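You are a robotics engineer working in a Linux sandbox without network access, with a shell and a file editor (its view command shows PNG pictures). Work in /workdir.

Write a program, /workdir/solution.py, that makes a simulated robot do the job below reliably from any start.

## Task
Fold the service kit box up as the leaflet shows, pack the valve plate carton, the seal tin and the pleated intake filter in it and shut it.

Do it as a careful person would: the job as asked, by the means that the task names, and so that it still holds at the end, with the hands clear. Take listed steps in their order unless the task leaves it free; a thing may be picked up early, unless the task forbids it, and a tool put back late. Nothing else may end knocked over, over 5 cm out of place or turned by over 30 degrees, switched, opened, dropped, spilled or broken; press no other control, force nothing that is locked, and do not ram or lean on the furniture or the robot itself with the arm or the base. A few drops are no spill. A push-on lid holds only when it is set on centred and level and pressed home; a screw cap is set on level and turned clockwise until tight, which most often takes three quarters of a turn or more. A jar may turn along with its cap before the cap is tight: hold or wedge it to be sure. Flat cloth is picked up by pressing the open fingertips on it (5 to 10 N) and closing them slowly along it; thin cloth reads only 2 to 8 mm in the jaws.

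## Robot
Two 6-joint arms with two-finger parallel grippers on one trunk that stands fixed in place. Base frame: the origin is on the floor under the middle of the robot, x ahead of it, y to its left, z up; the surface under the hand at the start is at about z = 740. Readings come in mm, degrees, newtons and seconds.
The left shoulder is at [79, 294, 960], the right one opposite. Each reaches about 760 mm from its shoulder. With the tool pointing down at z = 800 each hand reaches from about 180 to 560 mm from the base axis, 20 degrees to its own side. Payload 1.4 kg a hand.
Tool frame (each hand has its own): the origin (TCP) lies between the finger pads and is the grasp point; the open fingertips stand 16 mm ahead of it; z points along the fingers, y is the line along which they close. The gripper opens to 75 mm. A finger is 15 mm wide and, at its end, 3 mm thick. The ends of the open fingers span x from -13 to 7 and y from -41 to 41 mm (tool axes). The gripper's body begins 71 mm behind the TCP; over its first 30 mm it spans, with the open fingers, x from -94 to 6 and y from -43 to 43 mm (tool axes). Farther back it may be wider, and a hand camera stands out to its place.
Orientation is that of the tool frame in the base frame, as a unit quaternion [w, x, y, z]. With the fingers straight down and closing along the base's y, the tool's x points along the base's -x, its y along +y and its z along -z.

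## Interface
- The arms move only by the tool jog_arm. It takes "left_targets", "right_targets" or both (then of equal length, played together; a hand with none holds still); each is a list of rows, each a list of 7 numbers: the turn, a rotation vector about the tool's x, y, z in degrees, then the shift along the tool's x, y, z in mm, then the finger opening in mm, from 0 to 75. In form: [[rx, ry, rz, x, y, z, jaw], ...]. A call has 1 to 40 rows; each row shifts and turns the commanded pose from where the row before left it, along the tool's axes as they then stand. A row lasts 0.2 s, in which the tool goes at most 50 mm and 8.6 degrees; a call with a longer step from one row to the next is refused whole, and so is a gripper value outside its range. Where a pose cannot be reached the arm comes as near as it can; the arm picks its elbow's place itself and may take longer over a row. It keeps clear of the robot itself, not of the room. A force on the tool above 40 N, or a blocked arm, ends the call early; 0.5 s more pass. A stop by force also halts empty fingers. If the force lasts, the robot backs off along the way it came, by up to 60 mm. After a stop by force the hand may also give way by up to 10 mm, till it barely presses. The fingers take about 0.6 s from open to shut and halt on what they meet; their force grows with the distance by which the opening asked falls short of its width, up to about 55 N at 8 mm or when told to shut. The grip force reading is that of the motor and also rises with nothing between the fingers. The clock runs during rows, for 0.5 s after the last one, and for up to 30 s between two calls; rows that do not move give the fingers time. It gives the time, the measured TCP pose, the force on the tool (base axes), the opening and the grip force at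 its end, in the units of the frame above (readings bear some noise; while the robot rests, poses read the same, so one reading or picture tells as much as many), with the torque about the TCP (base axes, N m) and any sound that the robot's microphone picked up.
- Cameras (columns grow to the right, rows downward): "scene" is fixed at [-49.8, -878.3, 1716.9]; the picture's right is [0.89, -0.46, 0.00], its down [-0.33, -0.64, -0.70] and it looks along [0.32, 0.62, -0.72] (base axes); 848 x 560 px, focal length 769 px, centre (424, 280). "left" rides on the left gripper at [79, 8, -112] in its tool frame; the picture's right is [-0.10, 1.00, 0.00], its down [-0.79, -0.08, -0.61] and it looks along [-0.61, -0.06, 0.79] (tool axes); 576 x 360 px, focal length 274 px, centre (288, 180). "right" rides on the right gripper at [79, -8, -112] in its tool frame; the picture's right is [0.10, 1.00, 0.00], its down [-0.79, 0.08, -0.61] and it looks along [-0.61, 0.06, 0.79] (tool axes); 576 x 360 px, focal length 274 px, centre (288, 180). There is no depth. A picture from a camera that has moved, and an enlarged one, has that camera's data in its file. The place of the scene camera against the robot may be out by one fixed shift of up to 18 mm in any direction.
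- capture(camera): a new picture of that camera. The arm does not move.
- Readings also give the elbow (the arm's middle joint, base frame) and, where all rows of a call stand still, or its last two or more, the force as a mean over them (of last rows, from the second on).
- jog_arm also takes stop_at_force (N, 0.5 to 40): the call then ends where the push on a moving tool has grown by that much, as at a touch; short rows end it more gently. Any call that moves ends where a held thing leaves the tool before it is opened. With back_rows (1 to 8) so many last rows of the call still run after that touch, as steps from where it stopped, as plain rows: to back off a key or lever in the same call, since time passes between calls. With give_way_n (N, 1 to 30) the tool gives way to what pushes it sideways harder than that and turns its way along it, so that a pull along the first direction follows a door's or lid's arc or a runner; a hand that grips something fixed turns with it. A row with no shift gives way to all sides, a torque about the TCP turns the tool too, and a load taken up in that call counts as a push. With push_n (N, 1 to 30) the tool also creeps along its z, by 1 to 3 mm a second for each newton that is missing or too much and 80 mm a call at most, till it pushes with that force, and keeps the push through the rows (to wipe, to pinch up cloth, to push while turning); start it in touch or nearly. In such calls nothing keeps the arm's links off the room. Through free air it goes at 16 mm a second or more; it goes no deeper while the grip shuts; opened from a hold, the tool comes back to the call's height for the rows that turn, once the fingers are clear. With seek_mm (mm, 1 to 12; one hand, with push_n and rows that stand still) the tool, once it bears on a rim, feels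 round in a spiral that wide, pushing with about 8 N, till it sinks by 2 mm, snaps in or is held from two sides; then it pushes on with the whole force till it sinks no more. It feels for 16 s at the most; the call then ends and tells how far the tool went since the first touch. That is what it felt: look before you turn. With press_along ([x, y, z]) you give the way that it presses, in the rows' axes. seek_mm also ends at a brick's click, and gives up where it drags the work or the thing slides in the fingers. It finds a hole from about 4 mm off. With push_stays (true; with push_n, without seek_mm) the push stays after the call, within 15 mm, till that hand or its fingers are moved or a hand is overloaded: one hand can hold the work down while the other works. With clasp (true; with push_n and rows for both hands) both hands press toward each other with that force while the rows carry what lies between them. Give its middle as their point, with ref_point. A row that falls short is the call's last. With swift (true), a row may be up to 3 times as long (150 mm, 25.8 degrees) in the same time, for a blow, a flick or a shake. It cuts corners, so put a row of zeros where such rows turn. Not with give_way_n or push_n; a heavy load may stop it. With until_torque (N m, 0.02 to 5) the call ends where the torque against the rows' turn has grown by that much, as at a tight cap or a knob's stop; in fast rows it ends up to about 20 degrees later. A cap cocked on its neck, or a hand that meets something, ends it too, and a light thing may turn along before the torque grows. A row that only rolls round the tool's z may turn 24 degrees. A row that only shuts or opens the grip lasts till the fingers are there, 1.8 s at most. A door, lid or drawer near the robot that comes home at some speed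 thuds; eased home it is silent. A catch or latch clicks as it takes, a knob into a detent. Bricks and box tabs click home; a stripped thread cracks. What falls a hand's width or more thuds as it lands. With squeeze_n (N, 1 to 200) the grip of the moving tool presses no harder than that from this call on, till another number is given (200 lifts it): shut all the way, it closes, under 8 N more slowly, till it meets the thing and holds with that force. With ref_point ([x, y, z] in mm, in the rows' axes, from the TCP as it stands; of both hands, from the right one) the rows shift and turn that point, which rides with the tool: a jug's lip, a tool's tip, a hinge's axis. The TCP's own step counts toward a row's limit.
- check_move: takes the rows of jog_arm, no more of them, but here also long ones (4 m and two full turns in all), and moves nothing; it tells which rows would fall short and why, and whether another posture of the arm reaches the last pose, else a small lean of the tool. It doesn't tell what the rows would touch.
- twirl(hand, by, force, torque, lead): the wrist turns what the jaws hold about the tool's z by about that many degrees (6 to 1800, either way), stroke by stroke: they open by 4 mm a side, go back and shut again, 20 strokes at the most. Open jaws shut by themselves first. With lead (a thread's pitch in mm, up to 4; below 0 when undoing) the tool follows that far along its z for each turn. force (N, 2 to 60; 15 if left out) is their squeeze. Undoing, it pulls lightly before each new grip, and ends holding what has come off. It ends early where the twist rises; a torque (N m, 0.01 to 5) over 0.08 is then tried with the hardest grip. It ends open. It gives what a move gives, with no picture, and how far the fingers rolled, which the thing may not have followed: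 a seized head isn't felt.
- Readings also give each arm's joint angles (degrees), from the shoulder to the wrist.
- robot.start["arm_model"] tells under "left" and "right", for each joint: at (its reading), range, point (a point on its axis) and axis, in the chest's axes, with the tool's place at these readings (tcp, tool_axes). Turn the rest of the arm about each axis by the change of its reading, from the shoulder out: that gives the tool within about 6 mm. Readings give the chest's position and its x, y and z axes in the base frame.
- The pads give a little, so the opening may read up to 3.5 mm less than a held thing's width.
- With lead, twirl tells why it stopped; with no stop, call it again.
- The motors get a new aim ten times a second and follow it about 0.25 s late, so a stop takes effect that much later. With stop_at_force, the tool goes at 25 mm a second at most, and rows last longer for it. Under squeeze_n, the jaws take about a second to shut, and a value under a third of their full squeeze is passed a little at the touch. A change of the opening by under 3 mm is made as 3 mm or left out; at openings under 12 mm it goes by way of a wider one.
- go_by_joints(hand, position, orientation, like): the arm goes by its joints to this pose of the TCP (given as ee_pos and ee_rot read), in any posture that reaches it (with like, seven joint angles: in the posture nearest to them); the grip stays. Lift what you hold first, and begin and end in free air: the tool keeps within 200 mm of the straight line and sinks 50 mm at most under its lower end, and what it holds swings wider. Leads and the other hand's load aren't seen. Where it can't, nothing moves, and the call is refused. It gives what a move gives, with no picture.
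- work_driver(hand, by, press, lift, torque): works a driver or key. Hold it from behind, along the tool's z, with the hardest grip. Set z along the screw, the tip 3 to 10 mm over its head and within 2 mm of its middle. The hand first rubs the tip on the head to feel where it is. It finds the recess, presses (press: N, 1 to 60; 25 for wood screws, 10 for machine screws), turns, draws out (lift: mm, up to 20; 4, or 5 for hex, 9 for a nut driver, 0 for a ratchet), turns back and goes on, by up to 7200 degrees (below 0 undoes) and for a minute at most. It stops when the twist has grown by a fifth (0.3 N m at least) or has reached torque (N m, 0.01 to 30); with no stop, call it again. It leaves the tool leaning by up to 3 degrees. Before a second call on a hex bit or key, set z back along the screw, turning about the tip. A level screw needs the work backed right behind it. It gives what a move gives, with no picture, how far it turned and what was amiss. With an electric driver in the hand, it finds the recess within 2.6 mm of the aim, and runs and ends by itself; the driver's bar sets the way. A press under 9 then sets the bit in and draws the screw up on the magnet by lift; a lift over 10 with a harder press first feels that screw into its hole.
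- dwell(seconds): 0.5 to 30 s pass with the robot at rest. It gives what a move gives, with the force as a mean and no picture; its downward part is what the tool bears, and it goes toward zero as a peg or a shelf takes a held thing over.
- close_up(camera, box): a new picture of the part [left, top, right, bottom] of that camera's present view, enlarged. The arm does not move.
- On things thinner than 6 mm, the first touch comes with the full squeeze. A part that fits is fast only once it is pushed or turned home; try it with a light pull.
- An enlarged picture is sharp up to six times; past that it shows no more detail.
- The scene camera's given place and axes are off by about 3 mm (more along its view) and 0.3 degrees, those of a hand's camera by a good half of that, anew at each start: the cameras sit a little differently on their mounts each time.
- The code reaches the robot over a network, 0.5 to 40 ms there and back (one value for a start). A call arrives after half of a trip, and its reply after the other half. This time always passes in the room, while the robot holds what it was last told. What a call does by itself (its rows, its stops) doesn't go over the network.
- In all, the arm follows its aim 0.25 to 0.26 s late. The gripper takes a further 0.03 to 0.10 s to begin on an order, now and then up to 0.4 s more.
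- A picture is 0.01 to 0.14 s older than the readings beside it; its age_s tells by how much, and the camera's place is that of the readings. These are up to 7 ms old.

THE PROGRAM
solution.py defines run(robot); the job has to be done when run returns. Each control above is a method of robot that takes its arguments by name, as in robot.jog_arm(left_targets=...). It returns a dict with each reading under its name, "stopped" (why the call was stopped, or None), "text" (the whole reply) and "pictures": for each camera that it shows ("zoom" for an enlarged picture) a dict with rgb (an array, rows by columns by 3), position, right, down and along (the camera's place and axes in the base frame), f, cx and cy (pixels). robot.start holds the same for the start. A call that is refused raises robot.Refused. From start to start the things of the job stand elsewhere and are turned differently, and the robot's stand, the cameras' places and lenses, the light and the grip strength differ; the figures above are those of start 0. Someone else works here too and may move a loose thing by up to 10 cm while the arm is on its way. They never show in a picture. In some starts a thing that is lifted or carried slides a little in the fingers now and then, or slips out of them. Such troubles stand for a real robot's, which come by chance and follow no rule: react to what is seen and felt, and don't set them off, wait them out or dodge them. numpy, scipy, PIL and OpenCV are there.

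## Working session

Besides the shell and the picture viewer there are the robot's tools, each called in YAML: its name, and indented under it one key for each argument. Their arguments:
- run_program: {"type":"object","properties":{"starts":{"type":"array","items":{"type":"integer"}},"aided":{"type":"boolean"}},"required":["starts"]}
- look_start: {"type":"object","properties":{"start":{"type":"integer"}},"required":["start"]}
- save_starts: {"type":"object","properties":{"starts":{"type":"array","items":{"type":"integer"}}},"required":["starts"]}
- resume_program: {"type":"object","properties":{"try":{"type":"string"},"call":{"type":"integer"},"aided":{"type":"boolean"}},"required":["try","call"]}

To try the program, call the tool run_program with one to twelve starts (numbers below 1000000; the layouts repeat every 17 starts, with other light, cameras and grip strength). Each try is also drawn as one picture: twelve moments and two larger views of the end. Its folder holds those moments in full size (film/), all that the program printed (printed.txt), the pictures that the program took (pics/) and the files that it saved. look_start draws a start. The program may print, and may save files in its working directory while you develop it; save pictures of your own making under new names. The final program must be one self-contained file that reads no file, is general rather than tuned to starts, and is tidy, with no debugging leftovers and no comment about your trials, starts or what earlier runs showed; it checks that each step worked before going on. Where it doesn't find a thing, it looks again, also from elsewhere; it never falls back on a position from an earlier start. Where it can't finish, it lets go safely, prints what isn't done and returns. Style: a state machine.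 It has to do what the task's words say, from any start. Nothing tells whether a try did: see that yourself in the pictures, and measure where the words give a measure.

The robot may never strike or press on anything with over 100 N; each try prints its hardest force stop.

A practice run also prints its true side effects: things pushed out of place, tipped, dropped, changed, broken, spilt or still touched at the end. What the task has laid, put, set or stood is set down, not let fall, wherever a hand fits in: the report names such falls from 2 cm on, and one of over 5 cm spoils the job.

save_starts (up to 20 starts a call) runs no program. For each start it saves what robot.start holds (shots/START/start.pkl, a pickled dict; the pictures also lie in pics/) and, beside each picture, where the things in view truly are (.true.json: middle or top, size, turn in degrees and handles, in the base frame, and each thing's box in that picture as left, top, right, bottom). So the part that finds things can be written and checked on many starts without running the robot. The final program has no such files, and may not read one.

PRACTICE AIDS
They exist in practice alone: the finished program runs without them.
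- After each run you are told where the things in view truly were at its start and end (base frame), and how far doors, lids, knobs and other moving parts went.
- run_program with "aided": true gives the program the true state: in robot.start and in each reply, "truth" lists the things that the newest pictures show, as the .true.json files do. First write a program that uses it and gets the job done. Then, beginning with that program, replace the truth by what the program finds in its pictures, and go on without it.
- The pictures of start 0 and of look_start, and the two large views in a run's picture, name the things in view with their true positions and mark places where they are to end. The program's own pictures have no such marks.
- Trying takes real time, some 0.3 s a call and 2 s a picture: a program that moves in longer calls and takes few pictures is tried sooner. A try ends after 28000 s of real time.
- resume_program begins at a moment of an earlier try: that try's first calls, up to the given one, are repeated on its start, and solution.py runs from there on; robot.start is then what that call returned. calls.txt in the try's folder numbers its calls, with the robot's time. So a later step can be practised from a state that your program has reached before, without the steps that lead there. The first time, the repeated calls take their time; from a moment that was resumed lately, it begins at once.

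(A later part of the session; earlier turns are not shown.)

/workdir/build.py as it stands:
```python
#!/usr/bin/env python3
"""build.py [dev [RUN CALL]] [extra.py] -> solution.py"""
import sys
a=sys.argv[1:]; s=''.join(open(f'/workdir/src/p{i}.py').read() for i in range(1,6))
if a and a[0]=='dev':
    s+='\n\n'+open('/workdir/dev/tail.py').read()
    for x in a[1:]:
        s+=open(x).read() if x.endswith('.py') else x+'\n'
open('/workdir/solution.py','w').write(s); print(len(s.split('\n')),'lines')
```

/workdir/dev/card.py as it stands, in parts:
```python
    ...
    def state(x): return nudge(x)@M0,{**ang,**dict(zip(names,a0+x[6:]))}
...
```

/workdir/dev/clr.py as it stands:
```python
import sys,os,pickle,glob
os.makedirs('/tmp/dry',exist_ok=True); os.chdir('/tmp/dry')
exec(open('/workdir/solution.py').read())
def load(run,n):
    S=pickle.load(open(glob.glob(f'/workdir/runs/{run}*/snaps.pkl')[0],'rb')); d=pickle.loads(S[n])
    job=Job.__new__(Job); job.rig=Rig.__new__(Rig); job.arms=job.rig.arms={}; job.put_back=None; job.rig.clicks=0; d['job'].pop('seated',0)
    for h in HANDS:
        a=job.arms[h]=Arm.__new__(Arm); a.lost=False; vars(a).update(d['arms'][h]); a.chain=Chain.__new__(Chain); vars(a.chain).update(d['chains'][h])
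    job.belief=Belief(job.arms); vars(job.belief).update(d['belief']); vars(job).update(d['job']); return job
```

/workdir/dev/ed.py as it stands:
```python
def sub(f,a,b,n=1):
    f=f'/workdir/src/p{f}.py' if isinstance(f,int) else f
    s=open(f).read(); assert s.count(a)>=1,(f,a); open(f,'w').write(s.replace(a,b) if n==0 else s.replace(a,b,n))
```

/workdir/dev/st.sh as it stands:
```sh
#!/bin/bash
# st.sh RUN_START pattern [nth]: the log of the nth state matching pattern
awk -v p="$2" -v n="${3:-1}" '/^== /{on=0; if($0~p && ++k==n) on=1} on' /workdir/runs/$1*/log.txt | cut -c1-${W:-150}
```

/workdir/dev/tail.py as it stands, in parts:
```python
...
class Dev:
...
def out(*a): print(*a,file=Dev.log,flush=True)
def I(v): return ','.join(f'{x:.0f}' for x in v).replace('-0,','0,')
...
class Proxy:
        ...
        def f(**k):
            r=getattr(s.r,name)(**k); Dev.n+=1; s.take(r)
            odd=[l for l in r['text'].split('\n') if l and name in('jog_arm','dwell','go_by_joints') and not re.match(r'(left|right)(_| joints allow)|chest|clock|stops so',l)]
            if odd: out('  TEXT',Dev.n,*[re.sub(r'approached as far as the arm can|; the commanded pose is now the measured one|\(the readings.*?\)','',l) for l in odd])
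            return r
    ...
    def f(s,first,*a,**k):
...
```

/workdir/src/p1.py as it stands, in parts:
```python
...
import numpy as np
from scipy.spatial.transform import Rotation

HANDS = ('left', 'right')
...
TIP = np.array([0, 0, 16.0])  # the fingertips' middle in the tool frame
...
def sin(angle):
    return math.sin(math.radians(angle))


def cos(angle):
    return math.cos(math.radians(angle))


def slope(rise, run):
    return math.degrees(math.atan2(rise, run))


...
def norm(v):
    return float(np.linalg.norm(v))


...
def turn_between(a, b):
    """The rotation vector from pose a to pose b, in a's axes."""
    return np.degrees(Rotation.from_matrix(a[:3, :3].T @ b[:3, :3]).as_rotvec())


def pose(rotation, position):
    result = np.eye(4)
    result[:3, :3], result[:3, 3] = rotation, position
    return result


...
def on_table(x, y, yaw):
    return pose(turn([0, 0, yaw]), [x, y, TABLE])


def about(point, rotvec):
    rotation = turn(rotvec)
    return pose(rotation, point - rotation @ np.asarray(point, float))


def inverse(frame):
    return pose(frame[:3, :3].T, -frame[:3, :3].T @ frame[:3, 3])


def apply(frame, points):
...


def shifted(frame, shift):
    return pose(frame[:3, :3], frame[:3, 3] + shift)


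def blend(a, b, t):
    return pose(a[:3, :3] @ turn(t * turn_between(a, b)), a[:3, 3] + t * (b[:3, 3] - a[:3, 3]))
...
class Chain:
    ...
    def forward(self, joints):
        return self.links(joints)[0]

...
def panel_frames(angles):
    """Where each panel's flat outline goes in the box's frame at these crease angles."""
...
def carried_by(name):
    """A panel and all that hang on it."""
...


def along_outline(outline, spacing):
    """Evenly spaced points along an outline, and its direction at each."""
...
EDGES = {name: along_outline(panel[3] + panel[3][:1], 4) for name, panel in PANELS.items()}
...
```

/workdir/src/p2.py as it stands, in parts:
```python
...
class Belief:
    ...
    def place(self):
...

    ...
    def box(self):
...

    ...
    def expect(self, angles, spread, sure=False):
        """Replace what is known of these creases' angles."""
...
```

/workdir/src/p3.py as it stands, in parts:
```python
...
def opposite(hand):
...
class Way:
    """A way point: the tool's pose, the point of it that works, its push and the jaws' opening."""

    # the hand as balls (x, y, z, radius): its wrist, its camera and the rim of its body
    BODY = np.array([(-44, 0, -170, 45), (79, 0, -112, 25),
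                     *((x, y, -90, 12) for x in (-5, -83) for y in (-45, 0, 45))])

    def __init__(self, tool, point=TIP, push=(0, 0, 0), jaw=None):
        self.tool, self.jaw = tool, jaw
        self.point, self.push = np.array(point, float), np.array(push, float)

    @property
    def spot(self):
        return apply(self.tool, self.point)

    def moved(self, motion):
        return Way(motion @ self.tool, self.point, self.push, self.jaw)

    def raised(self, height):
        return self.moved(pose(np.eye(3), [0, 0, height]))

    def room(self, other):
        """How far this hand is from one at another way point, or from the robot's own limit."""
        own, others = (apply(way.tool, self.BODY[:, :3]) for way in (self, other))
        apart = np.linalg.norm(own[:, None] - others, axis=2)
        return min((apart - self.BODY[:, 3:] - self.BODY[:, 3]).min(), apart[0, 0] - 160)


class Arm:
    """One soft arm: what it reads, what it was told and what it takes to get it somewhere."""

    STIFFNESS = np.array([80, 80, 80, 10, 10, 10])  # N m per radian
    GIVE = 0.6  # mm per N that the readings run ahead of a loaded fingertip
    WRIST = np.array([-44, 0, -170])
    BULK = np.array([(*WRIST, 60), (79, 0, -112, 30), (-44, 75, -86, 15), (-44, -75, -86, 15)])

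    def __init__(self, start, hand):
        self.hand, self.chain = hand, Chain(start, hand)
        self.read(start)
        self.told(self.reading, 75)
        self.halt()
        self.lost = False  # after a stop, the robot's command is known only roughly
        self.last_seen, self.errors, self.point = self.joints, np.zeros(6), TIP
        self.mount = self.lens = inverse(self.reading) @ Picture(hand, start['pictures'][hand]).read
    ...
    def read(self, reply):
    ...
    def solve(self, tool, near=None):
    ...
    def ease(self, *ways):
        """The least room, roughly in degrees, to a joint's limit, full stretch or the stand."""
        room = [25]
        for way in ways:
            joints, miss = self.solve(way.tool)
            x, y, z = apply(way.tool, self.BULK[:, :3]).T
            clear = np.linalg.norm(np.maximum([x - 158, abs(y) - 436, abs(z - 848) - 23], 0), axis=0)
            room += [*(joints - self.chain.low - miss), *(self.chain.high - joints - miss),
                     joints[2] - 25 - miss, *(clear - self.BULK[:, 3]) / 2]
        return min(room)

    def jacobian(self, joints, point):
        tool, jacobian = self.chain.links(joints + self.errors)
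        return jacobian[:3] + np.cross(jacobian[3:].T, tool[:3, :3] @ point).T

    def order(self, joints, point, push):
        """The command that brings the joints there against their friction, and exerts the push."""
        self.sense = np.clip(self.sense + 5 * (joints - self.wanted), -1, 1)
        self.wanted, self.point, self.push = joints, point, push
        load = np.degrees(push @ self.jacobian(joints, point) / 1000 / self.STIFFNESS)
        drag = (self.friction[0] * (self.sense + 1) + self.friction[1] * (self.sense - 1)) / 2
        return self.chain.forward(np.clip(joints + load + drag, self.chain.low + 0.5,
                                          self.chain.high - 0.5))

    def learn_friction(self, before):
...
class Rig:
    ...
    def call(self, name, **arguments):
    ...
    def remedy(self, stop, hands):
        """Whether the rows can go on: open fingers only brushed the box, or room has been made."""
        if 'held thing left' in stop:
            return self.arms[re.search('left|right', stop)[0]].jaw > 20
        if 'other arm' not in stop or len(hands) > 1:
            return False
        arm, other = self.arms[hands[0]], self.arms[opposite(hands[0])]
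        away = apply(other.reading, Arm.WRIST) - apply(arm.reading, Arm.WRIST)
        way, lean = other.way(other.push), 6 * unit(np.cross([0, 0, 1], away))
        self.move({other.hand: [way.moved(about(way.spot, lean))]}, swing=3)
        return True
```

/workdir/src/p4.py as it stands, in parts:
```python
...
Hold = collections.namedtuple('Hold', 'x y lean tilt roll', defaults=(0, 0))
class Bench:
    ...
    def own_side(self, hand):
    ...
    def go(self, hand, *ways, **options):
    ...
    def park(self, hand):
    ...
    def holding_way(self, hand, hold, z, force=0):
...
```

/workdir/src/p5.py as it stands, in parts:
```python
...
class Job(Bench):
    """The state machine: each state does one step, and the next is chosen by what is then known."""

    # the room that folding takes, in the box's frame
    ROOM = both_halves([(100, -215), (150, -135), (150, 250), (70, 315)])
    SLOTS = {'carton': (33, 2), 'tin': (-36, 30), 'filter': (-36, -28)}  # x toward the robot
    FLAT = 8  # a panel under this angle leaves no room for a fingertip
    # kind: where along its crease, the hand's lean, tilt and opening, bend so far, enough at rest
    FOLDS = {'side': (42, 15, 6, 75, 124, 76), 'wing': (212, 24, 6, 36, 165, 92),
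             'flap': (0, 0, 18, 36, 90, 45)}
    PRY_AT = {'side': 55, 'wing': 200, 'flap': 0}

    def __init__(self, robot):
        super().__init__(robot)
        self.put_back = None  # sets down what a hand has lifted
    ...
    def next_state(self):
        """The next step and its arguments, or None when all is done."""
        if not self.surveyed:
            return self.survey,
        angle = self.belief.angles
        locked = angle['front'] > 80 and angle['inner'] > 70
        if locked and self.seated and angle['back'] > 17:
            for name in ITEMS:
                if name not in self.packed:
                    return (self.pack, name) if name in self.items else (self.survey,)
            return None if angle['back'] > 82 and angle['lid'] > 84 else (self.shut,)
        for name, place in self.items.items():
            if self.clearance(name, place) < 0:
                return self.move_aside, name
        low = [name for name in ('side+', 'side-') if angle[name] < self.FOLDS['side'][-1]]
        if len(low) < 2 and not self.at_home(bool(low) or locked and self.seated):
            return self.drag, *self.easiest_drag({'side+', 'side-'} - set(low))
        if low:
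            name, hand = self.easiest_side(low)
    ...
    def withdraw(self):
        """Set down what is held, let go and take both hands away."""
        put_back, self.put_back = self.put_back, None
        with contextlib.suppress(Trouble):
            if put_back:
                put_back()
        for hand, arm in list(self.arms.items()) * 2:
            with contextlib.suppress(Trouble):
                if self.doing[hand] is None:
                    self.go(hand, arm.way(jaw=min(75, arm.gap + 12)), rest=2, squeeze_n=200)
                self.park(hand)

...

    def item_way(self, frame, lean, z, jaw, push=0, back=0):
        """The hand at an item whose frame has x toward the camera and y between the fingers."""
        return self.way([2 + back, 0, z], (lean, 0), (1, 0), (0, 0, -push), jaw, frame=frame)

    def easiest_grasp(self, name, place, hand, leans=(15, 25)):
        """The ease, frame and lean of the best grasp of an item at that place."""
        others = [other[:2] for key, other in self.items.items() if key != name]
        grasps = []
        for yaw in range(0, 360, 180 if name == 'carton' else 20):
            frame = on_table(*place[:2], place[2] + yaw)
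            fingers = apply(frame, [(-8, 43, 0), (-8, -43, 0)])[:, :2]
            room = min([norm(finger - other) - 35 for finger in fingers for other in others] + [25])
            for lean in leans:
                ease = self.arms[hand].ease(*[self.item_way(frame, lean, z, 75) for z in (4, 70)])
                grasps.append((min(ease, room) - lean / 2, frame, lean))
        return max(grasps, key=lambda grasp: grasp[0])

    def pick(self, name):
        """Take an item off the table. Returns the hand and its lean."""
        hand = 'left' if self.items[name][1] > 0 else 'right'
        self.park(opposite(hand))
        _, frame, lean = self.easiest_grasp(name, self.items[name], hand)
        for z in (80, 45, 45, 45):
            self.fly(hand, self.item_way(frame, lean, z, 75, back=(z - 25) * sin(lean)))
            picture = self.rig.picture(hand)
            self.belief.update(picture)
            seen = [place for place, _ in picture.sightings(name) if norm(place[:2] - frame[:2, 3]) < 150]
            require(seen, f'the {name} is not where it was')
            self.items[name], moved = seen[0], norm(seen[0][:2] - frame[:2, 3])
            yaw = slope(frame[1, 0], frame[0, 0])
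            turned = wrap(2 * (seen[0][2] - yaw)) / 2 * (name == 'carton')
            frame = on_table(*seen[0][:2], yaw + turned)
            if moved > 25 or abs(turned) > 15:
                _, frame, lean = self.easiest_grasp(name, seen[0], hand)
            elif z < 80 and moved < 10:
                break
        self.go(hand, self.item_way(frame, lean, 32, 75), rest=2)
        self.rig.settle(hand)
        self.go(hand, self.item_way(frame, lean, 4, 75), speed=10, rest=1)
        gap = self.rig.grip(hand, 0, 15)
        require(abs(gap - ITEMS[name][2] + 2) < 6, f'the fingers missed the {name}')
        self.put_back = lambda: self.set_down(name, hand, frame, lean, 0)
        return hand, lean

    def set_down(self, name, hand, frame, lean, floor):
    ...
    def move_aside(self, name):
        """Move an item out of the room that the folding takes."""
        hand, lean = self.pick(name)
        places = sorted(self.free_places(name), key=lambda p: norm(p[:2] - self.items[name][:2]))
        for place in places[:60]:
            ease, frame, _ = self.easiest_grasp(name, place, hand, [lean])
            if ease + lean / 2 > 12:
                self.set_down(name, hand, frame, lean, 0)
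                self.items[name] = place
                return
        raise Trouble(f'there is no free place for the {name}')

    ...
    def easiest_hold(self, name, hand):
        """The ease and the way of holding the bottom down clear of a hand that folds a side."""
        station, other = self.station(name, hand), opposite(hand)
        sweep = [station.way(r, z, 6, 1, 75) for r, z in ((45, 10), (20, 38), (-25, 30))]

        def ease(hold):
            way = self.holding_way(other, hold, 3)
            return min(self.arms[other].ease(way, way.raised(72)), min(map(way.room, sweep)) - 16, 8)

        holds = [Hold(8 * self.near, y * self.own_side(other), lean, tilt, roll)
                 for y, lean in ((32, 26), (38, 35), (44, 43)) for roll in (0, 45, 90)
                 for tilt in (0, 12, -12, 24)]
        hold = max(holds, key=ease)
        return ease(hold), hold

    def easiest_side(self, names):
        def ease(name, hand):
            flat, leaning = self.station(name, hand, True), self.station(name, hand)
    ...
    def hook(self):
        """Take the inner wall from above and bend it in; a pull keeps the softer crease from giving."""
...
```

```bash
cd /workdir && cat > /tmp/e.py <<'EOF'
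exec(open('dev/ed.py').read())
sub(3,'''        for way in ways:
            joints, miss = self.solve(way.tool)
            x, y, z = apply(way.tool, self.BULK[:, :3]).T
            clear = np.linalg.norm(np.maximum([x - 158, abs(y) - 436, abs(z - 848) - 23], 0), axis=0)
            room += [*(joints - self.chain.low - miss), *(self.chain.high - joints - miss),
                     joints[2] - 25 - miss, *(clear - self.BULK[:, 3]) / 2]
        return min(room)
''','''        for way in ways:
            joints, miss = self.solve(way.tool)
            room += [*(joints - self.chain.low - miss), *(self.chain.high - joints - miss),
                     joints[2] - 25 - miss]
            for tool in (way.tool, self.chain.forward(joints + self.load(joints, way.point, way.push))):
                x, y, z = apply(tool, self.BULK[:, :3]).T
                beyond = np.maximum([x - 158, abs(y) - 436, abs(z - 848) - 23], 0)
                room += list((np.linalg.norm(beyond, axis=0) - self.BULK[:, 3]) / 2)
        return min(room)
''')
sub(3,'''    def order(self, joints, point, push):''','''    def load(self, joints, point, push):
        """How far the command has to lead the joints to exert a push; too long a lead stops a call."""
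        lead = push @ self.jacobian(joints, point) / 1000 / self.STIFFNESS
        return np.degrees(lead) * min(1, 88 / (norm(self.jacobian(joints, np.zeros(3)) @ lead) + 1))

    def order(self, joints, point, push):''')
sub(3,'''        load = np.degrees(push @ self.jacobian(joints, point) / 1000 / self.STIFFNESS)
        drag = (self.friction[0] * (self.sense + 1) + self.friction[1] * (self.sense - 1)) / 2
        return self.chain.forward(np.clip(joints + load + drag, self.chain.low + 0.5,
                                          self.chain.high - 0.5))
''','''        drag = (self.friction[0] * (self.sense + 1) + self.friction[1] * (self.sense - 1)) / 2
        aims = joints + self.load(joints, point, push) + drag
        return self.chain.forward(np.clip(aims, self.chain.low + 0.5, self.chain.high - 0.5))
''')
EOF
python /tmp/e.py; python build.py dev; grep -h -A22 "fold side- right" runs/083_start5/log.txt runs/083_start7/log.txt | grep -o "fe.=-*[0-9]*" | tr '\n' ' '; cat > /tmp/t.py <<'EOF'
exec(open('/workdir/dev/clr.py').read())
j=load('083_start10',77)
def ear(hold,angle,z=2):
    way=j.holding_way('left',hold,z); F=panel_frames({'side-':angle})
    P=np.vstack([apply(j.belief.box@F[n],EDGES[n][0]) for n in carried_by('side-')])
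    d=np.linalg.norm(apply(way.tool,Way.BODY[:,:3])[:,None]-P,axis=2)-Way.BODY[:,3:]
    return round(d.min()-1.5), apply(inverse(way.tool),P[d.min(0).argmin()]).round().tolist()
print([ear(Hold(13,-39,35),a) for a in (85,94,102)])
print([ear(Hold(11,-39,35,-12),a) for a in (70,76,83)])
print([ear(Hold(10,-32,26),a) for a in (90,105,120,135)])
# lag in hook / pry
j=load('092_start11',236); a=j.arms['right']
w=j.way([-3,-120,10],(0,47),push=(0,-19.5,-2.4)); q=a.solve(w.tool)[0]; print(norm(a.jacobian(q,np.zeros(3))@(w.push@a.jacobian(q,TIP)/1000/a.STIFFNESS)))
EOF
python /tmp/t.py
```

```text
1853 lines
[(21, [-104.0, 49.0, -64.0]), (17, [-98.0, 49.0, -64.0]), (15, [-93.0, 49.0, -63.0])]
[(5, [-97.0, 51.0, -80.0]), (1, [-93.0, 50.0, -80.0]), (-2, [-89.0, 45.0, -79.0])]
[(22, [-98.0, 50.0, -58.0]), (20, [-86.0, 50.0, -57.0]), (24, [-75.0, 52.0, -54.0]), (34, [-65.0, 55.0, -47.0])]
105.54440262785687
```

```bash
cd /workdir && cat > /tmp/e.py <<'EOF'
exec(open('dev/ed.py').read())
s=open('src/p3.py').read()
a=s.index("    # the hand as balls"); b=s.index("    def __init__(self, tool, point=TIP")
s=s[:a]+'''    WRIST, CAMERA = np.array([-44, 0, -170]), np.array([79, 0, -112])
    RIM = along_outline([(6, 46), (-94, 46), (-94, -46), (6, -46), (6, 46)], 10)[0]
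    BODY = np.vstack([RIM + [0, 0, -71], RIM + [0, 0, -105], CAMERA + 25 * np.r_[np.eye(3), -np.eye(3)]])

'''+s[b:]
a=s.index("    def room(self, other)"); b=s.index("class Arm:")
s=s[:a]+'''    def room(self, points):
        """How far the hand's body and camera are from these points."""
        return cdist(apply(self.tool, self.BODY), points).min()

    def room_from(self, other):
        """How far the hand is from one at another way point; the robot keeps the wrists apart."""
        wrists = norm(apply(self.tool, self.WRIST) - apply(other.tool, self.WRIST))
        return min(self.room(apply(other.tool, self.BODY)), wrists - 160)


'''+s[b:]
s=s.replace('''    WRIST = np.array([-44, 0, -170])
    BULK = np.array([(*WRIST, 60), (79, 0, -112, 30), (-44, 75, -86, 15), (-44, -75, -86, 15)])
''','''    # the balls (x, y, z, radius) that the robot keeps off its stand
    BULK = np.array([(*Way.WRIST, 60), (*Way.CAMERA, 30), (-44, 75, -86, 15), (-44, -75, -86, 15)])
''').replace('Arm.WRIST','Way.WRIST')
open('src/p3.py','w').write(s)
sub(1,"from scipy.spatial.transform","from scipy.spatial.distance import cdist\nfrom scipy.spatial.transform")
s=open('src/p5.py').read()
a=s.index("        sweep = [station.way(r, z, 6, 1, 75)"); b=s.index("        hold = max(holds, key=ease)")
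s=s[:a]+'''        sweep = [station.way(r, z, 6, 1, 75) for r, z in ((45, 10), (20, 38), (-25, 30))]
        ears = [apply(self.belief.box @ panel_frames({name: angle})[name],
                      [(133 * station.out[0], y, 0) for y in range(-127, 128, 10)])
                for angle in range(70, 140, 10)]

        def ease(hold):
            way = self.holding_way(other, hold, 3, 20)
            room = min(*map(way.room_from, sweep), way.room(np.vstack(ears)))
            return min(self.arms[other].ease(way, self.holding_way(other, hold, 75)), room - 12, 8)

        holds = [Hold(x * self.near, y * self.own_side(other), lean, tilt, roll)
                 for roll in (0, 45) for y, lean in ((32, 26), (44, 26), (38, 35))
                 for tilt in (0, 12, -12, 24) for x in (8, 28)]
'''+s[b:]
open('src/p5.py','w').write(s)
EOF
python /tmp/e.py; python build.py dev; cat > /tmp/t.py <<'EOF'
exec(open('/workdir/dev/clr.py').read())
import json,time
def parts(j,name,hand,hold):
    station,other=j.station(name,hand),opposite(hand)
    sweep=[station.way(r,z,6,1,75) for r,z in ((45,10),(20,38),(-25,30))]
    ears=[apply(j.belief.box@panel_frames({name:a})[name],[(133*station.out[0],y,0) for y in range(-127,128,10)]) for a in range(70,140,10)]
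    way=j.holding_way(other,hold,3,20)
    return f'[{I(hold)}] hands {I([way.room_from(s) for s in sweep])} ears {way.room(np.vstack(ears)):.0f} ease {j.arms[other].ease(way,j.holding_way(other,hold,75)):.0f}'
j=load('083_start10',77)
for h in (Hold(13,-39,35),Hold(11,-39,35,-12),Hold(10,-32,26),Hold(10,-32,36,0,90)): print(parts(j,'side-','right',h))
for st in range(17):
    start=pickle.load(open(f'/workdir/shots/{st}/start.pkl','rb'))
    t=[t for f in glob.glob(f'/workdir/shots/{st}/pics/*.true.json') for t in json.load(open(f))['things'] if t['name']=='service kit box'][0]
    class R: pass
    R.start=start; j=Job(R); j.belief.state[j.belief.PLACE]=*t['centre'][:2],t['yaw']
    if cos(t['yaw'])>0: j.near,j.front,j.rear=-1,'right','left'
    t0=time.time(); name,hand=j.easiest_side(['side+','side-']); e,hold=j.easiest_hold(name,hand)
    print(f'{st} {I(j.belief.place)} {name} {hand} {time.time()-t0:.1f}s {e:.0f}',parts(j,name,hand,hold))
j=load('092_start11',236); L=[]
real=Arm.load
def ld(s,q,p,f): L.append(round(norm(s.jacobian(q,np.zeros(3))@(f@s.jacobian(q,p)/1000/s.STIFFNESS)))); return real(s,q,p,f)
Arm.load=ld; j.approach=lambda *a:0; j.rig.play=lambda *a,**k:0; j.rig.wait=lambda s:0; j.rig.grip=lambda *a:3; j.arms['right'].wanted=j.arms['right'].solve(j.way([0,-120,30]).tool)[0]; j.belief.expect({'top':56},1); Dev.job=j; Dev.log=open('/dev/null','w')
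j.hook(); print(sorted(L)[-6:])
EOF
python /tmp/t.py
```

```text
1861 lines
[13,-39,35,0,0] hands 35,49,44 ears 4 ease -4
[11,-39,35,-12,0] hands 36,47,42 ears 2 ease 3
[10,-32,26,0,0] hands 19,21,10 ears 14 ease -6
[10,-32,36,0,90] hands 24,6,8 ears 41 ease 3
0 354,42,173 side- right 1.0s 8 [28,-32,26,12,0] hands 24,25,22 ears 39 ease 15
1 353,-59,165 side- right 1.1s 8 [28,-32,26,12,0] hands 24,25,22 ears 39 ease 21
2 328,17,-162 side- left 1.0s 8 [28,32,26,12,0] hands 24,25,22 ears 39 ease 13
3 418,14,-178 side+ right 1.0s 8 [8,-32,26,0,0] hands 40,40,22 ears 48 ease 25
4 529,46,-164 side+ left 1.9s 8 [28,44,26,12,0] hands 31,36,24 ears 24 ease 16
5 403,43,177 side+ right 0.9s 8 [8,-32,26,0,0] hands 40,40,22 ears 48 ease 25
6 384,-87,168 side+ left 1.0s 8 [8,32,26,0,0] hands 40,40,22 ears 48 ease 25
7 354,-6,158 side- right 1.1s 8 [28,-32,26,12,0] hands 24,25,22 ears 39 ease 25
8 467,-16,166 side+ right 1.3s 8 [8,-32,26,0,0] hands 40,40,22 ears 48 ease 19
9 318,-4,164 side- right 1.0s 8 [8,-44,26,12,0] hands 24,36,27 ears 30 ease 17
10 280,-128,-179 side- right 1.3s 2 [8,-38,35,12,45] hands 25,24,14 ears 45 ease 2
11 397,-147,-31 side+ right 1.8s 8 [-28,32,26,12,0] hands 24,25,22 ears 39 ease 25
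12 389,83,180 side+ right 0.9s 8 [8,-32,26,0,0] hands 40,40,22 ears 48 ease 25
13 315,-67,-6 side+ right 1.1s 7 [-28,44,26,0,0] hands 29,35,23 ears 19 ease 7
14 420,-27,-153 side+ right 1.0s 8 [8,-32,26,0,0] hands 40,40,22 ears 48 ease 25
15 455,34,154 side+ right 1.3s 8 [8,-32,26,0,0] hands 40,40,22 ears 48 ease 13
16 459,-34,-178 side+ right 1.1s 8 [8,-32,26,0,0] hands 40,40,22 ears 48 ease 25
[100, 100, 100, 101, 132, 164]
```

```bash
cd /workdir && cat > /tmp/t.py <<'EOF'
exec(open('/workdir/dev/clr.py').read())
Dev.log=open('/dev/null','w')
def lag(s,q,p,f):
    lead=f@s.jacobian(q,p)/1000/s.STIFFNESS; a,b=s.chain.forward(q),s.chain.forward(q+np.degrees(lead))
    return round(norm(s.jacobian(q,np.zeros(3))@lead)),round(norm(a[:3,3]-b[:3,3])),round(norm(turn_between(a,b))),np.degrees(lead).round().tolist()
for run,n,name,hand in (('094_start2',27,'side-','right'),('083_start10',56,'side-','right'),('083_start4',6,'side+','left'),('093_start11',318,'wing+','left'),('093_start11',298,'wing-','left'),('093_start11',337,'flap','left')):
    j=load(run,n); st=j.station(name,hand,True); a=j.arms[hand]
    for ang in (30,35):
        out,up=st.width*cos(ang),st.width*sin(ang); gap=st.width+8; r=min(0,out-math.sqrt(gap**2-up**2)); w=st.way(r,3,-slope(up-3,out-r),-1,0,(-4,-25),gap); print(run,name,ang,lag(a,a.solve(w.tool)[0],w.point,w.push))
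j=load('092_start11',236); L=[]; real=Arm.load
def ld(s,q,p,f):
    if s.hand=='right': L.append(lag(s,q,p,f))
    return real(s,q,p,f)
Arm.load=ld; j.approach=lambda *a:0; j.rig.play=lambda *a,**k:0; j.rig.wait=lambda s:0; j.rig.grip=lambda *a:3; j.arms['right'].wanted=j.arms['right'].solve(j.way([0,-120,30]).tool)[0]; j.belief.expect({'top':56},1); Dev.job=j
j.hook(); print(sorted(L)[-2:])
EOF
python /tmp/t.py
```

```text
094_start2 side- 30 (155, 150, 26, [0.0, 8.0, 5.0, 11.0, -10.0, 3.0])
094_start2 side- 35 (164, 159, 28, [0.0, 8.0, 5.0, 13.0, -10.0, 4.0])
083_start10 side- 30 (115, 114, 22, [0.0, 6.0, 4.0, 10.0, -10.0, 3.0])
083_start10 side- 35 (122, 120, 24, [0.0, 6.0, 4.0, 12.0, -11.0, 4.0])
083_start4 side+ 30 (92, 89, 8, [-1.0, 7.0, 2.0, -16.0, 3.0, -3.0])
083_start4 side+ 35 (91, 90, 5, [-1.0, 8.0, 3.0, -12.0, 4.0, -3.0])
093_start11 wing+ 30 (146, 140, 26, [0.0, 7.0, 5.0, 13.0, -9.0, 3.0])
093_start11 wing+ 35 (155, 150, 28, [0.0, 7.0, 5.0, 15.0, -9.0, 4.0])
093_start11 wing- 30 (70, 68, 14, [-0.0, 4.0, 0.0, -17.0, -1.0, -3.0])
093_start11 wing- 35 (82, 79, 16, [-0.0, 4.0, 0.0, -19.0, -1.0, -4.0])
093_start11 flap 30 (59, 57, 10, [1.0, 5.0, 2.0, -10.0, -9.0, 3.0])
093_start11 flap 35 (66, 63, 12, [1.0, 5.0, 2.0, -11.0, -10.0, 4.0])Traceback (most recent call last):
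  File "/tmp/t.py", line 15, in <module>
    j.hook(); print(sorted(L)[-2:])
    ~~~~~~^^
  File "<string>", line 1564, in hook
  File "<string>", line 973, in go
  File "<string>", line 1808, in f
TypeError: 'numpy.float64' object is not callable
```

```bash
cd /workdir && cat > /tmp/t.py <<'EOF'
exec(open('/workdir/dev/clr.py').read())
def lagf(s,q,p,f):
    lead=np.degrees(f@s.jacobian(q,p)/1000/s.STIFFNESS); c=np.clip(q+lead,s.chain.low+.5,s.chain.high-.5); a,b=s.chain.forward(q),s.chain.forward(c)
    return round(norm(a[:3,3]-b[:3,3])),round(norm(turn_between(a,b))),I(c-q),'q',I(q)
for run,n,name,hand in (('094_start2',27,'side-','right'),('083_start10',56,'side-','right'),('093_start11',318,'wing+','left')):
    j=load(run,n); st=j.station(name,hand,True); a=j.arms[hand]
    for ang in (0,30,35):
        out,up=st.width*cos(ang),st.width*sin(ang); gap=st.width+8; r=min(0,out-math.sqrt(gap**2-up**2)); w=st.way(r,3,-slope(up-3,out-r),-1,0,(-4,-25),gap); print(run,name,ang,*lagf(a,a.solve(w.tool)[0],w.point,w.push))
j=load('092_start11',236); a=j.arms['right']
for angle,pull in ((137,19.5),(137,22)):
    box,crease=j.belief.box,np.array([3*j.near,-120,10]); tips=crease+12*np.array([0,-cos(angle),sin(angle)]); tool=j.way(tips,(0,angle-90)).tool@about(TIP,[0,-26,0])
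    print(*lagf(a,a.solve(tool)[0],apply(inverse(tool)@box,crease),box[:3,:3]@[0,-pull,-pull/8]))
EOF
python /tmp/t.py; W=120 dev/st.sh 093_start11 "pry wing\+" | tail -7; grep -h -B2 "blocked" runs/08[4-9]*/log.txt runs/09[01]*/log.txt | cut -c1-130
```

```text
094_start2 side- 0 98 11 0,8,4,-3,-5,1 q 42,69,49,63,88,-63
094_start2 side- 30 150 26 0,8,5,11,-10,3 q 47,46,96,17,100,-61
094_start2 side- 35 159 28 0,8,5,13,-10,4 q 48,44,101,10,103,-60
083_start10 side- 0 61 8 0,6,3,-3,-5,1 q 28,39,107,36,91,-70
083_start10 side- 30 114 22 0,6,4,10,-10,3 q 35,25,134,0,105,-65
083_start10 side- 35 120 24 0,6,4,12,-11,4 q 36,24,138,-6,107,-64
093_start11 wing+ 0 82 11 0,7,4,-2,-6,1 q 14,53,81,52,88,-75
093_start11 wing+ 30 140 26 0,7,5,13,-9,3 q 18,36,116,11,96,-73
093_start11 wing+ 35 150 28 0,7,5,15,-9,4 q 19,34,121,4,98,-73
89 25 -5,3,4,16,6,-3 q 52,63,72,64,141,45
99 28 -5,3,4,18,7,-4 q 52,63,72,64,141,45
 312 pry:1333 l[-56,199,3] e[-1,-1,-0] f[4,0,-25] g67 | wing-=16
 313 pry:1333 l[-55,199,3] e[-1,-1,-0] f[4,0,-25] g66 | wing-=20
 314 pry:1333 l[-55,199,3] e[0,-1,0] f[4,0,-25] g66 | wing-=26
 315 pry:1333 l[-54,199,3] e[0,-1,0] f[4,0,-25] g65 | wing-=31
 316 pry:1333 l[-54,198,3] e[1,-2,0] f[4,0,-25] g64 | wing-=36
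 317 pry:1335 wait |
 318 pry:1338 l[-50,200,25] e[-1,0,-0] g75 | wing-=14
 248 hook:1529 grip r[-10,-119,19] e[2,1,-1] g2 |
 249 hook:1531 r[-11,-124,11] e[1,-4,1] f[0,-8,-1] g2 | front=2 top=77 inner=8
  TEXT 250 stopped in row 3 (right hand): the arm was blocked
 250 hook:1533 r[-8,-121,11] e[0,0,0] g2 | front=0 top=86
TROUBLE 250 stopped in row 3 (right hand): the arm was blocked; the commanded pose is now the measured one
--
 247 hook:1531 r[-1,-124,11] e[2,-4,1] f[0,-8,-1] g2 | front=2 top=78 inner=8
 248 hook:1532 l[-1,154,2] e[0,4,-1] f[0,7,-23] g0 |
  TEXT 249 stopped in row 5 (right hand): the arm was blocked
 249 hook:1534 r[0,-120,12] e[0,0,0] g2 | top=90
TROUBLE 249 stopped in row 5 (right hand): the arm was blocked; the commanded pose is now the measured oneawk: warning: escape sequence `\+' treated as plain `+'
```

```bash
cd /workdir && sed -i 's/min(1, 88 \/ (norm/min(1, 135 \/ (norm/' src/p3.py && python build.py dev && cat > /tmp/t.py <<'EOF'
exec(open('/workdir/dev/clr.py').read())
j=load('083_start10',77)
for name,hand in (('side-','right'),('side-','left')):
    station,other=j.station(name,hand),opposite(hand)
    sweep=[station.way(r,z,6,1,75) for r,z in ((45,10),(20,38),(-25,30))]
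    ears=np.vstack([apply(j.belief.box@panel_frames({name:a})[name],[(133*station.out[0],y,0) for y in range(-127,128,10)]) for a in range(70,140,10)])
    R=[]
    for x,(y,lean),tilt,roll in itertools.product((-12,8,28,45),((32,26),(44,26),(38,35),(44,35),(44,44)),(0,12,24,-12,-24),(0,30,45,60,90)):
        hold=Hold(x,y*j.own_side(other),lean,tilt,roll); way=j.holding_way(other,hold,3,20); h=min(map(way.room_from,sweep)); e=way.room(ears)
        if min(h,e)>17: k=j.arms[other].ease(way,j.holding_way(other,hold,75)); R.append((round(min(k,h-12,e-12)),I(hold),round(h),round(e),round(k)))
    print(sorted(R)[::-1][:10])
EOF
python /tmp/t.py
```

```text
1861 lines
[(6, '8,-44,44,0,45', 20, 18, 8), (6, '45,-44,44,-24,90', 20, 34, 6), (6, '-12,-44,44,12,45', 18, 22, 10), (4, '45,-44,44,-12,60', 17, 31, 4), (1, '8,-44,44,24,60', 20, 56, 1), (1, '28,-44,44,-12,90', 19, 32, 1), (0, '8,-44,44,12,45', 19, 33, 0), (-1, '28,-44,44,12,60', 20, 56, -1), (-2, '28,-44,44,0,45', 21, 27, -2), (-2, '-12,-44,26,12,0', 23, 26, -2)]
[(8, '45,44,44,-24,90', 20, 34, 13), (6, '8,44,44,0,45', 20, 18, 8), (6, '28,44,44,-12,90', 19, 32, 6), (6, '-12,44,44,12,45', 18, 22, 10), (4, '45,44,44,-12,60', 17, 31, 4), (1, '8,44,44,24,60', 20, 56, 1), (0, '8,44,44,12,45', 19, 33, 0), (-1, '28,44,44,12,60', 20, 55, -1), (-1, '-12,44,35,12,0', 39, 19, -1), (-2, '45,44,44,-12,90', 22, 48, -2)]
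```

```bash
cd /workdir && cat > /tmp/e.py <<'EOF'
exec(open('dev/ed.py').read())
sub(5,"for y, lean in ((32, 26), (44, 26), (38, 35))","for y, lean in ((32, 26), (44, 26), (38, 35), (44, 44))")
sub(5,"""            return min(self.arms[other].ease(way, self.holding_way(other, hold, 75)), room - 12, 8)
""","""            return min(self.arms[other].ease(way, self.holding_way(other, hold, 75)), room - 12, 7)
""")
EOF
python /tmp/e.py; python build.py dev; python dev/dry.py 9 >/dev/null; grep -B3 -A1 "plate" /tmp/dry/log.txt | grep -A1 -B3 "plate': -" | cut -c1-150 | head -30; grep "pack tin" /tmp/dry/log.txt;  python dev/dry.py 16 >/dev/null; grep -A1 "J3" /tmp/dry/log.txt | cut -c1-150 | head; python dev/dry.py 7 >/dev/null; grep -A1 "plate': -" /tmp/dry/log.txt | cut -c1-150 | head
```

```text
1861 lines
== 399 t=605 pack tin items [('tin', '223,225,145'), ('filter', '430,240,0')]
 400 park:1002 r[96,355,170] e[0,0,0] g75 |
 401 pick:1237 l[170,-235,80] e[0,0,0] g75 |
   !! {'l plate': -12}
 403 pick:1237 l[166,-244,45] e[0,0,0] g75 |
   !! {'l plate': -15}
 405 pick:1250 l[164,-248,32] e[0,0,0] g75 |
   !! {'l plate': -15}
 406 pick:1252 l[164,-248,4] e[0,0,0] g75 |
   !! {'l plate': -15}
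 407 pick:1253 grip l[164,-248,4] e[0,0,0] g55 |
== 399 t=605 pack tin items [('tin', '223,225,145'), ('filter', '430,240,0')]
   !! {'r J4': 1, 'r J3': 21}
 378 pick:1237 r[-147,412,80] e[0,0,0] g75 |
   !! {'r plate': -3}
 12 pick:1250 r[-61,384,32] e[0,0,0] g75 |
   !! {'r plate': -3}
 13 pick:1252 r[-61,384,4] e[0,0,0] g75 |
   !! {'r plate': -3}
 14 pick:1253 grip r[-61,384,4] e[0,0,0] g55 |
```

```bash
cd /workdir && cat > /tmp/t.py <<'EOF'
exec(open('/workdir/dev/clr.py').read())
j=load('083_start10',77); j.items={}
for name,hand,p in (('tin','left',(223,225,0)),('tin','left',(200,300,0)),('tin','left',(190,150,0)),('tin','left',(260,260,0)),('filter','left',(608,147,0)),('filter','left',(660,330,0)),('carton','right',(268,-383,-140)),('carton','right',(223,-487,178)),('carton','right',(230,-350,90)),('carton','right',(230,-350,0)),('carton','right',(540,-422,66)),('carton','right',(608,-255,-49)),('carton','right',(523,-523,-40)),('carton','right',(620,-480,60)),('carton','right',(620,-480,160))):
    o=f'{name} {p}:'
    for lean in (-25,-12,0,15,25,38):
        e,f,l=j.easiest_grasp(name,np.array(p),hand,[lean]); o+=f' {lean}:{e+lean/2:.0f}@{slope(f[1,0],f[0,0]):.0f}'
    print(o)
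EOF
python /tmp/t.py
```

```text
tin (223, 225, 0): -25:13@-120 -12:6@120 0:-3@120 15:-5@40 25:-6@60 38:-8@80
tin (200, 300, 0): -25:3@-140 -12:-4@120 0:-8@60 15:-8@80 25:-8@80 38:-8@100
tin (190, 150, 0): -25:-1@-140 -12:-8@60 0:-8@60 15:-8@60 25:-8@60 38:-8@60
tin (260, 260, 0): -25:25@120 -12:24@120 0:16@120 15:8@120 25:7@80 38:4@100
filter (608, 147, 0): -25:10@-80 -12:1@40 0:-17@40 15:-14@140 25:25@160 38:25@120
filter (660, 330, 0): -25:-14@60 -12:-45@60 0:-40@60 15:-60@80 25:-15@180 38:25@160
carton (268, -383, -140): -25:25@-140 -12:21@-140 0:9@-140 15:3@40 25:1@-140 38:3@-140
carton (223, -487, 178): -25:21@178 -12:11@178 0:9@178 15:9@178 25:8@178 38:4@178
carton (230, -350, 90): -25:-4@90 -12:-8@90 0:-8@90 15:-8@90 25:-8@90 38:-8@90
carton (230, -350, 0): -25:14@180 -12:-3@180 0:-15@180 15:-15@180 25:-15@180 38:-83@180
carton (540, -422, 66): -25:25@66 -12:25@66 0:22@66 15:23@-114 25:25@-114 38:23@-114
carton (608, -255, -49): -25:-19@-49 -12:-26@-49 0:-48@-49 15:-28@131 25:17@131 38:25@131
carton (523, -523, -40): -25:-117@140 -12:-78@140 0:-44@140 15:25@140 25:25@140 38:25@140
carton (620, -480, 60): -25:-57@60 -12:-60@60 0:-63@60 15:-50@60 25:-43@-120 38:-51@-120
carton (620, -480, 160): -25:-166@160 -12:-140@160 0:-105@160 15:-53@160 25:9@160 38:25@160
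```

```bash
cd /workdir && cat > /tmp/e.py <<'EOF'
exec(open('dev/ed.py').read())
s=open('src/p5.py').read()
a=s.index("    def item_way("); b=s.index("        for z in (80, 45, 45, 45):")
s=s[:a]+'''    def item_way(self, frame, lean, z, jaw, push=0, back=0):
        """The hand at an item whose frame has x toward the camera and y between the fingers."""
        return self.way([5 - 0.15 * lean + back, 0, z], (lean, 0), (1, 0), (0, 0, -push), jaw, frame=frame)

    def hand_for(self, name):
        return 'left' if self.items[name][1] > 0 else 'right'

    def easiest_grasp(self, name, place, hand, leans):
        """The ease, frame and lean of the best grasp of an item at that place."""
        others = [other[:2] for key, other in self.items.items() if key != name]
        grasps = []
        for yaw in range(0, 360, 180 if name == 'carton' else 20):
            frame = on_table(*place[:2], place[2] + yaw)
            fingers = apply(frame, [(-8, 43, 0), (-8, -43, 0)])[:, :2]
            room = min([norm(finger - other) - 35 for finger in fingers for other in others] + [25])
            for lean in leans:
                ways = [self.item_way(frame, lean, z, 75, back=back * sin(lean))
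                        for z, back in ((4, 0), (70, 0), (80, 55))]
                grasps.append((min(self.arms[hand].ease(*ways), room), frame, lean))
        return max(grasps, key=lambda grasp: grasp[0] - abs(grasp[2] - 15) / 3)

    def handy(self, name, place, least):
        """Whether an item there can be taken in a grasp that also fits into the box."""
        return self.easiest_grasp(name, place, self.hand_for(name), self.BOX_LEANS)[0] > least

    def pick(self, name, hand, leans):
        """Take an item off the table. Returns the hand's lean."""
        self.park(opposite(hand))
        _, frame, lean = self.easiest_grasp(name, self.items[name], hand, leans)
'''+s[b:]
open('src/p5.py','w').write(s)
sub(5,"self.easiest_grasp(name, seen[0], hand)","self.easiest_grasp(name, seen[0], hand, leans)")
sub(5,"        return hand, lean\n","        return lean\n")
sub(5,'''        """Move an item out of the room that the folding takes."""
        hand, lean = self.pick(name)
''','''        """Move an item to a handy place outside the room that the folding takes."""
        hand = self.hand_for(name)
        lean = self.pick(name, hand, (*self.BOX_LEANS, -25, 38))
''')
sub(5,"            if ease + lean / 2 > 12:\n","            if ease > 12 and self.handy(name, np.r_[place[:2], slope(frame[1, 0], frame[0, 0])], 12):\n")
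sub(5,"                self.items[name] = place\n","                self.items[name] = place_of(frame)\n")
sub(5,"self.handy(name, np.r_[place[:2], slope(frame[1, 0], frame[0, 0])], 12)","self.handy(name, place_of(frame), 12)")
sub(5,"            yaw = slope(frame[1, 0], frame[0, 0])\n","            yaw = place_of(frame)[2]\n")
sub(1,"def about(point","def place_of(frame):\n    return np.array([*frame[:2, 3], slope(frame[1, 0], frame[0, 0])])\n\n\ndef about(point")
sub(1,"""def shifted(frame, shift):
    return pose(frame[:3, :3], frame[:3, 3] + shift)


""","")
sub(5,"""        hand = 'left' if self.items[name][1] > 0 else 'right'
        x, y = self.SLOTS[name]
""","""        hand, (x, y) = self.hand_for(name), self.SLOTS[name]
""")
sub(5,"        hand, lean = self.pick(name)\n        self.hover","        lean = self.pick(name, hand, self.BOX_LEANS)\n        self.hover")
sub(5,"""                if name not in self.packed:
                    return (self.pack, name) if name in self.items else (self.survey,)
""","""                if name in self.items:
                    return self.pack if self.handy(name, self.items[name], 5) else self.move_aside, name
                if name not in self.packed:
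                    return self.survey,
""")
sub(5,"    FLAT = 8 ","    BOX_LEANS = 15, 25  # of a hand that reaches into the box, toward its camera\n    FLAT = 8 ")
sub(5,"""        for hand, arm in list(self.arms.items()) * 2:
            with contextlib.suppress(Trouble):
                if self.doing[hand] is None:
                    self.go(hand, arm.way(jaw=min(75, arm.gap + 12)), rest=2, squeeze_n=200)
""","""        for hand in sorted(HANDS, key=lambda hand: self.doing[hand] is not None) * 2:
            with contextlib.suppress(Trouble):
                if self.doing[hand] is None:
                    arm = self.arms[hand]
                    self.go(hand, arm.way(jaw=min(75, arm.gap + 20)), rest=2, squeeze_n=200)
""")
sub(5,'''"""Set down what is held, let go and take both hands away."""''','''"""Set down what is held, let go and take the hands away, last one that holds the card down."""''')
EOF
python /tmp/e.py; grep -n "shifted" src/*.py; python build.py dev; (python dev/dry.py 0,2,4,10,16 > /tmp/d1.txt 2>&1 & python /tmp/dry2.py 3,7,9,13,14 > /tmp/d2.txt 2>&1; wait); cat /tmp/d1.txt /tmp/d2.txt | sed 's/; shut: . J4 1//; s/fold wing.* plate 8//; s/turn_ear front 1: l J6 1//' | cut -c1-200
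```

```text
1872 lines
== 0 end: calls 458 clock 700.0000000000165 states 27
   ['move_aside filter', 'pry side- right', 'drag side- right', 'pry side+ right']
    
== 2 end: calls 485 clock 737.5000000000216 states 29
   ['move_aside carton', 'pry side- left', 'move_aside filter', 'drag side- left', 'pry side+ right', 'move_aside tin']
    
== 4 end: calls 452 clock 694.4000000000159 states 27
   ['pry side+ left', 'drag side+ right', 'pry side- right', 'drag side- right']
    ;  
== 10 end: calls 471 clock 716.300000000019 states 28
   ['move_aside tin', 'move_aside filter', 'pry side- right', 'drag side- right', 'pry side+ right']
    
== 16 end: calls 452 clock 687.4000000000154 states 27
   ['pry side+ right', 'drag side+ right', 'pry side- right', 'drag side- right']
    ;  ; pack carton: r J4 1 ; pack carton: r J3 21 
== 3 end: calls 465 clock 702.3000000000166 states 28
   ['move_aside carton', 'pry side+ right', 'drag side+ right', 'pry side- right', 'drag side- right']
    ;  
== 7 end: calls 457 clock 698.5000000000164 states 27
   ['move_aside carton', 'pry side- right', 'drag side- right', 'pry side+ right']
    
== 9 end: calls 471 clock 722.5000000000202 states 28
   ['move_aside filter', 'pry side- right', 'drag side- right', 'pry side+ right', 'move_aside tin']
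    
== 13 end: calls 473 clock 727.9000000000203 states 28
   ['move_aside tin', 'move_aside filter', 'pry side+ right', 'drag side+ left', 'pry side- left']
    
== 14 end: calls 452 clock 694.000000000016 states 27
   ['pry side+ right', 'drag side+ right', 'pry side- right', 'drag side- right']
    ;  
```

```bash
cd /workdir
python build.py dev "STOP=lambda j,name: len(Dev.troubles)>3 or Dev.states>42"
```

```text
1873 lines
```

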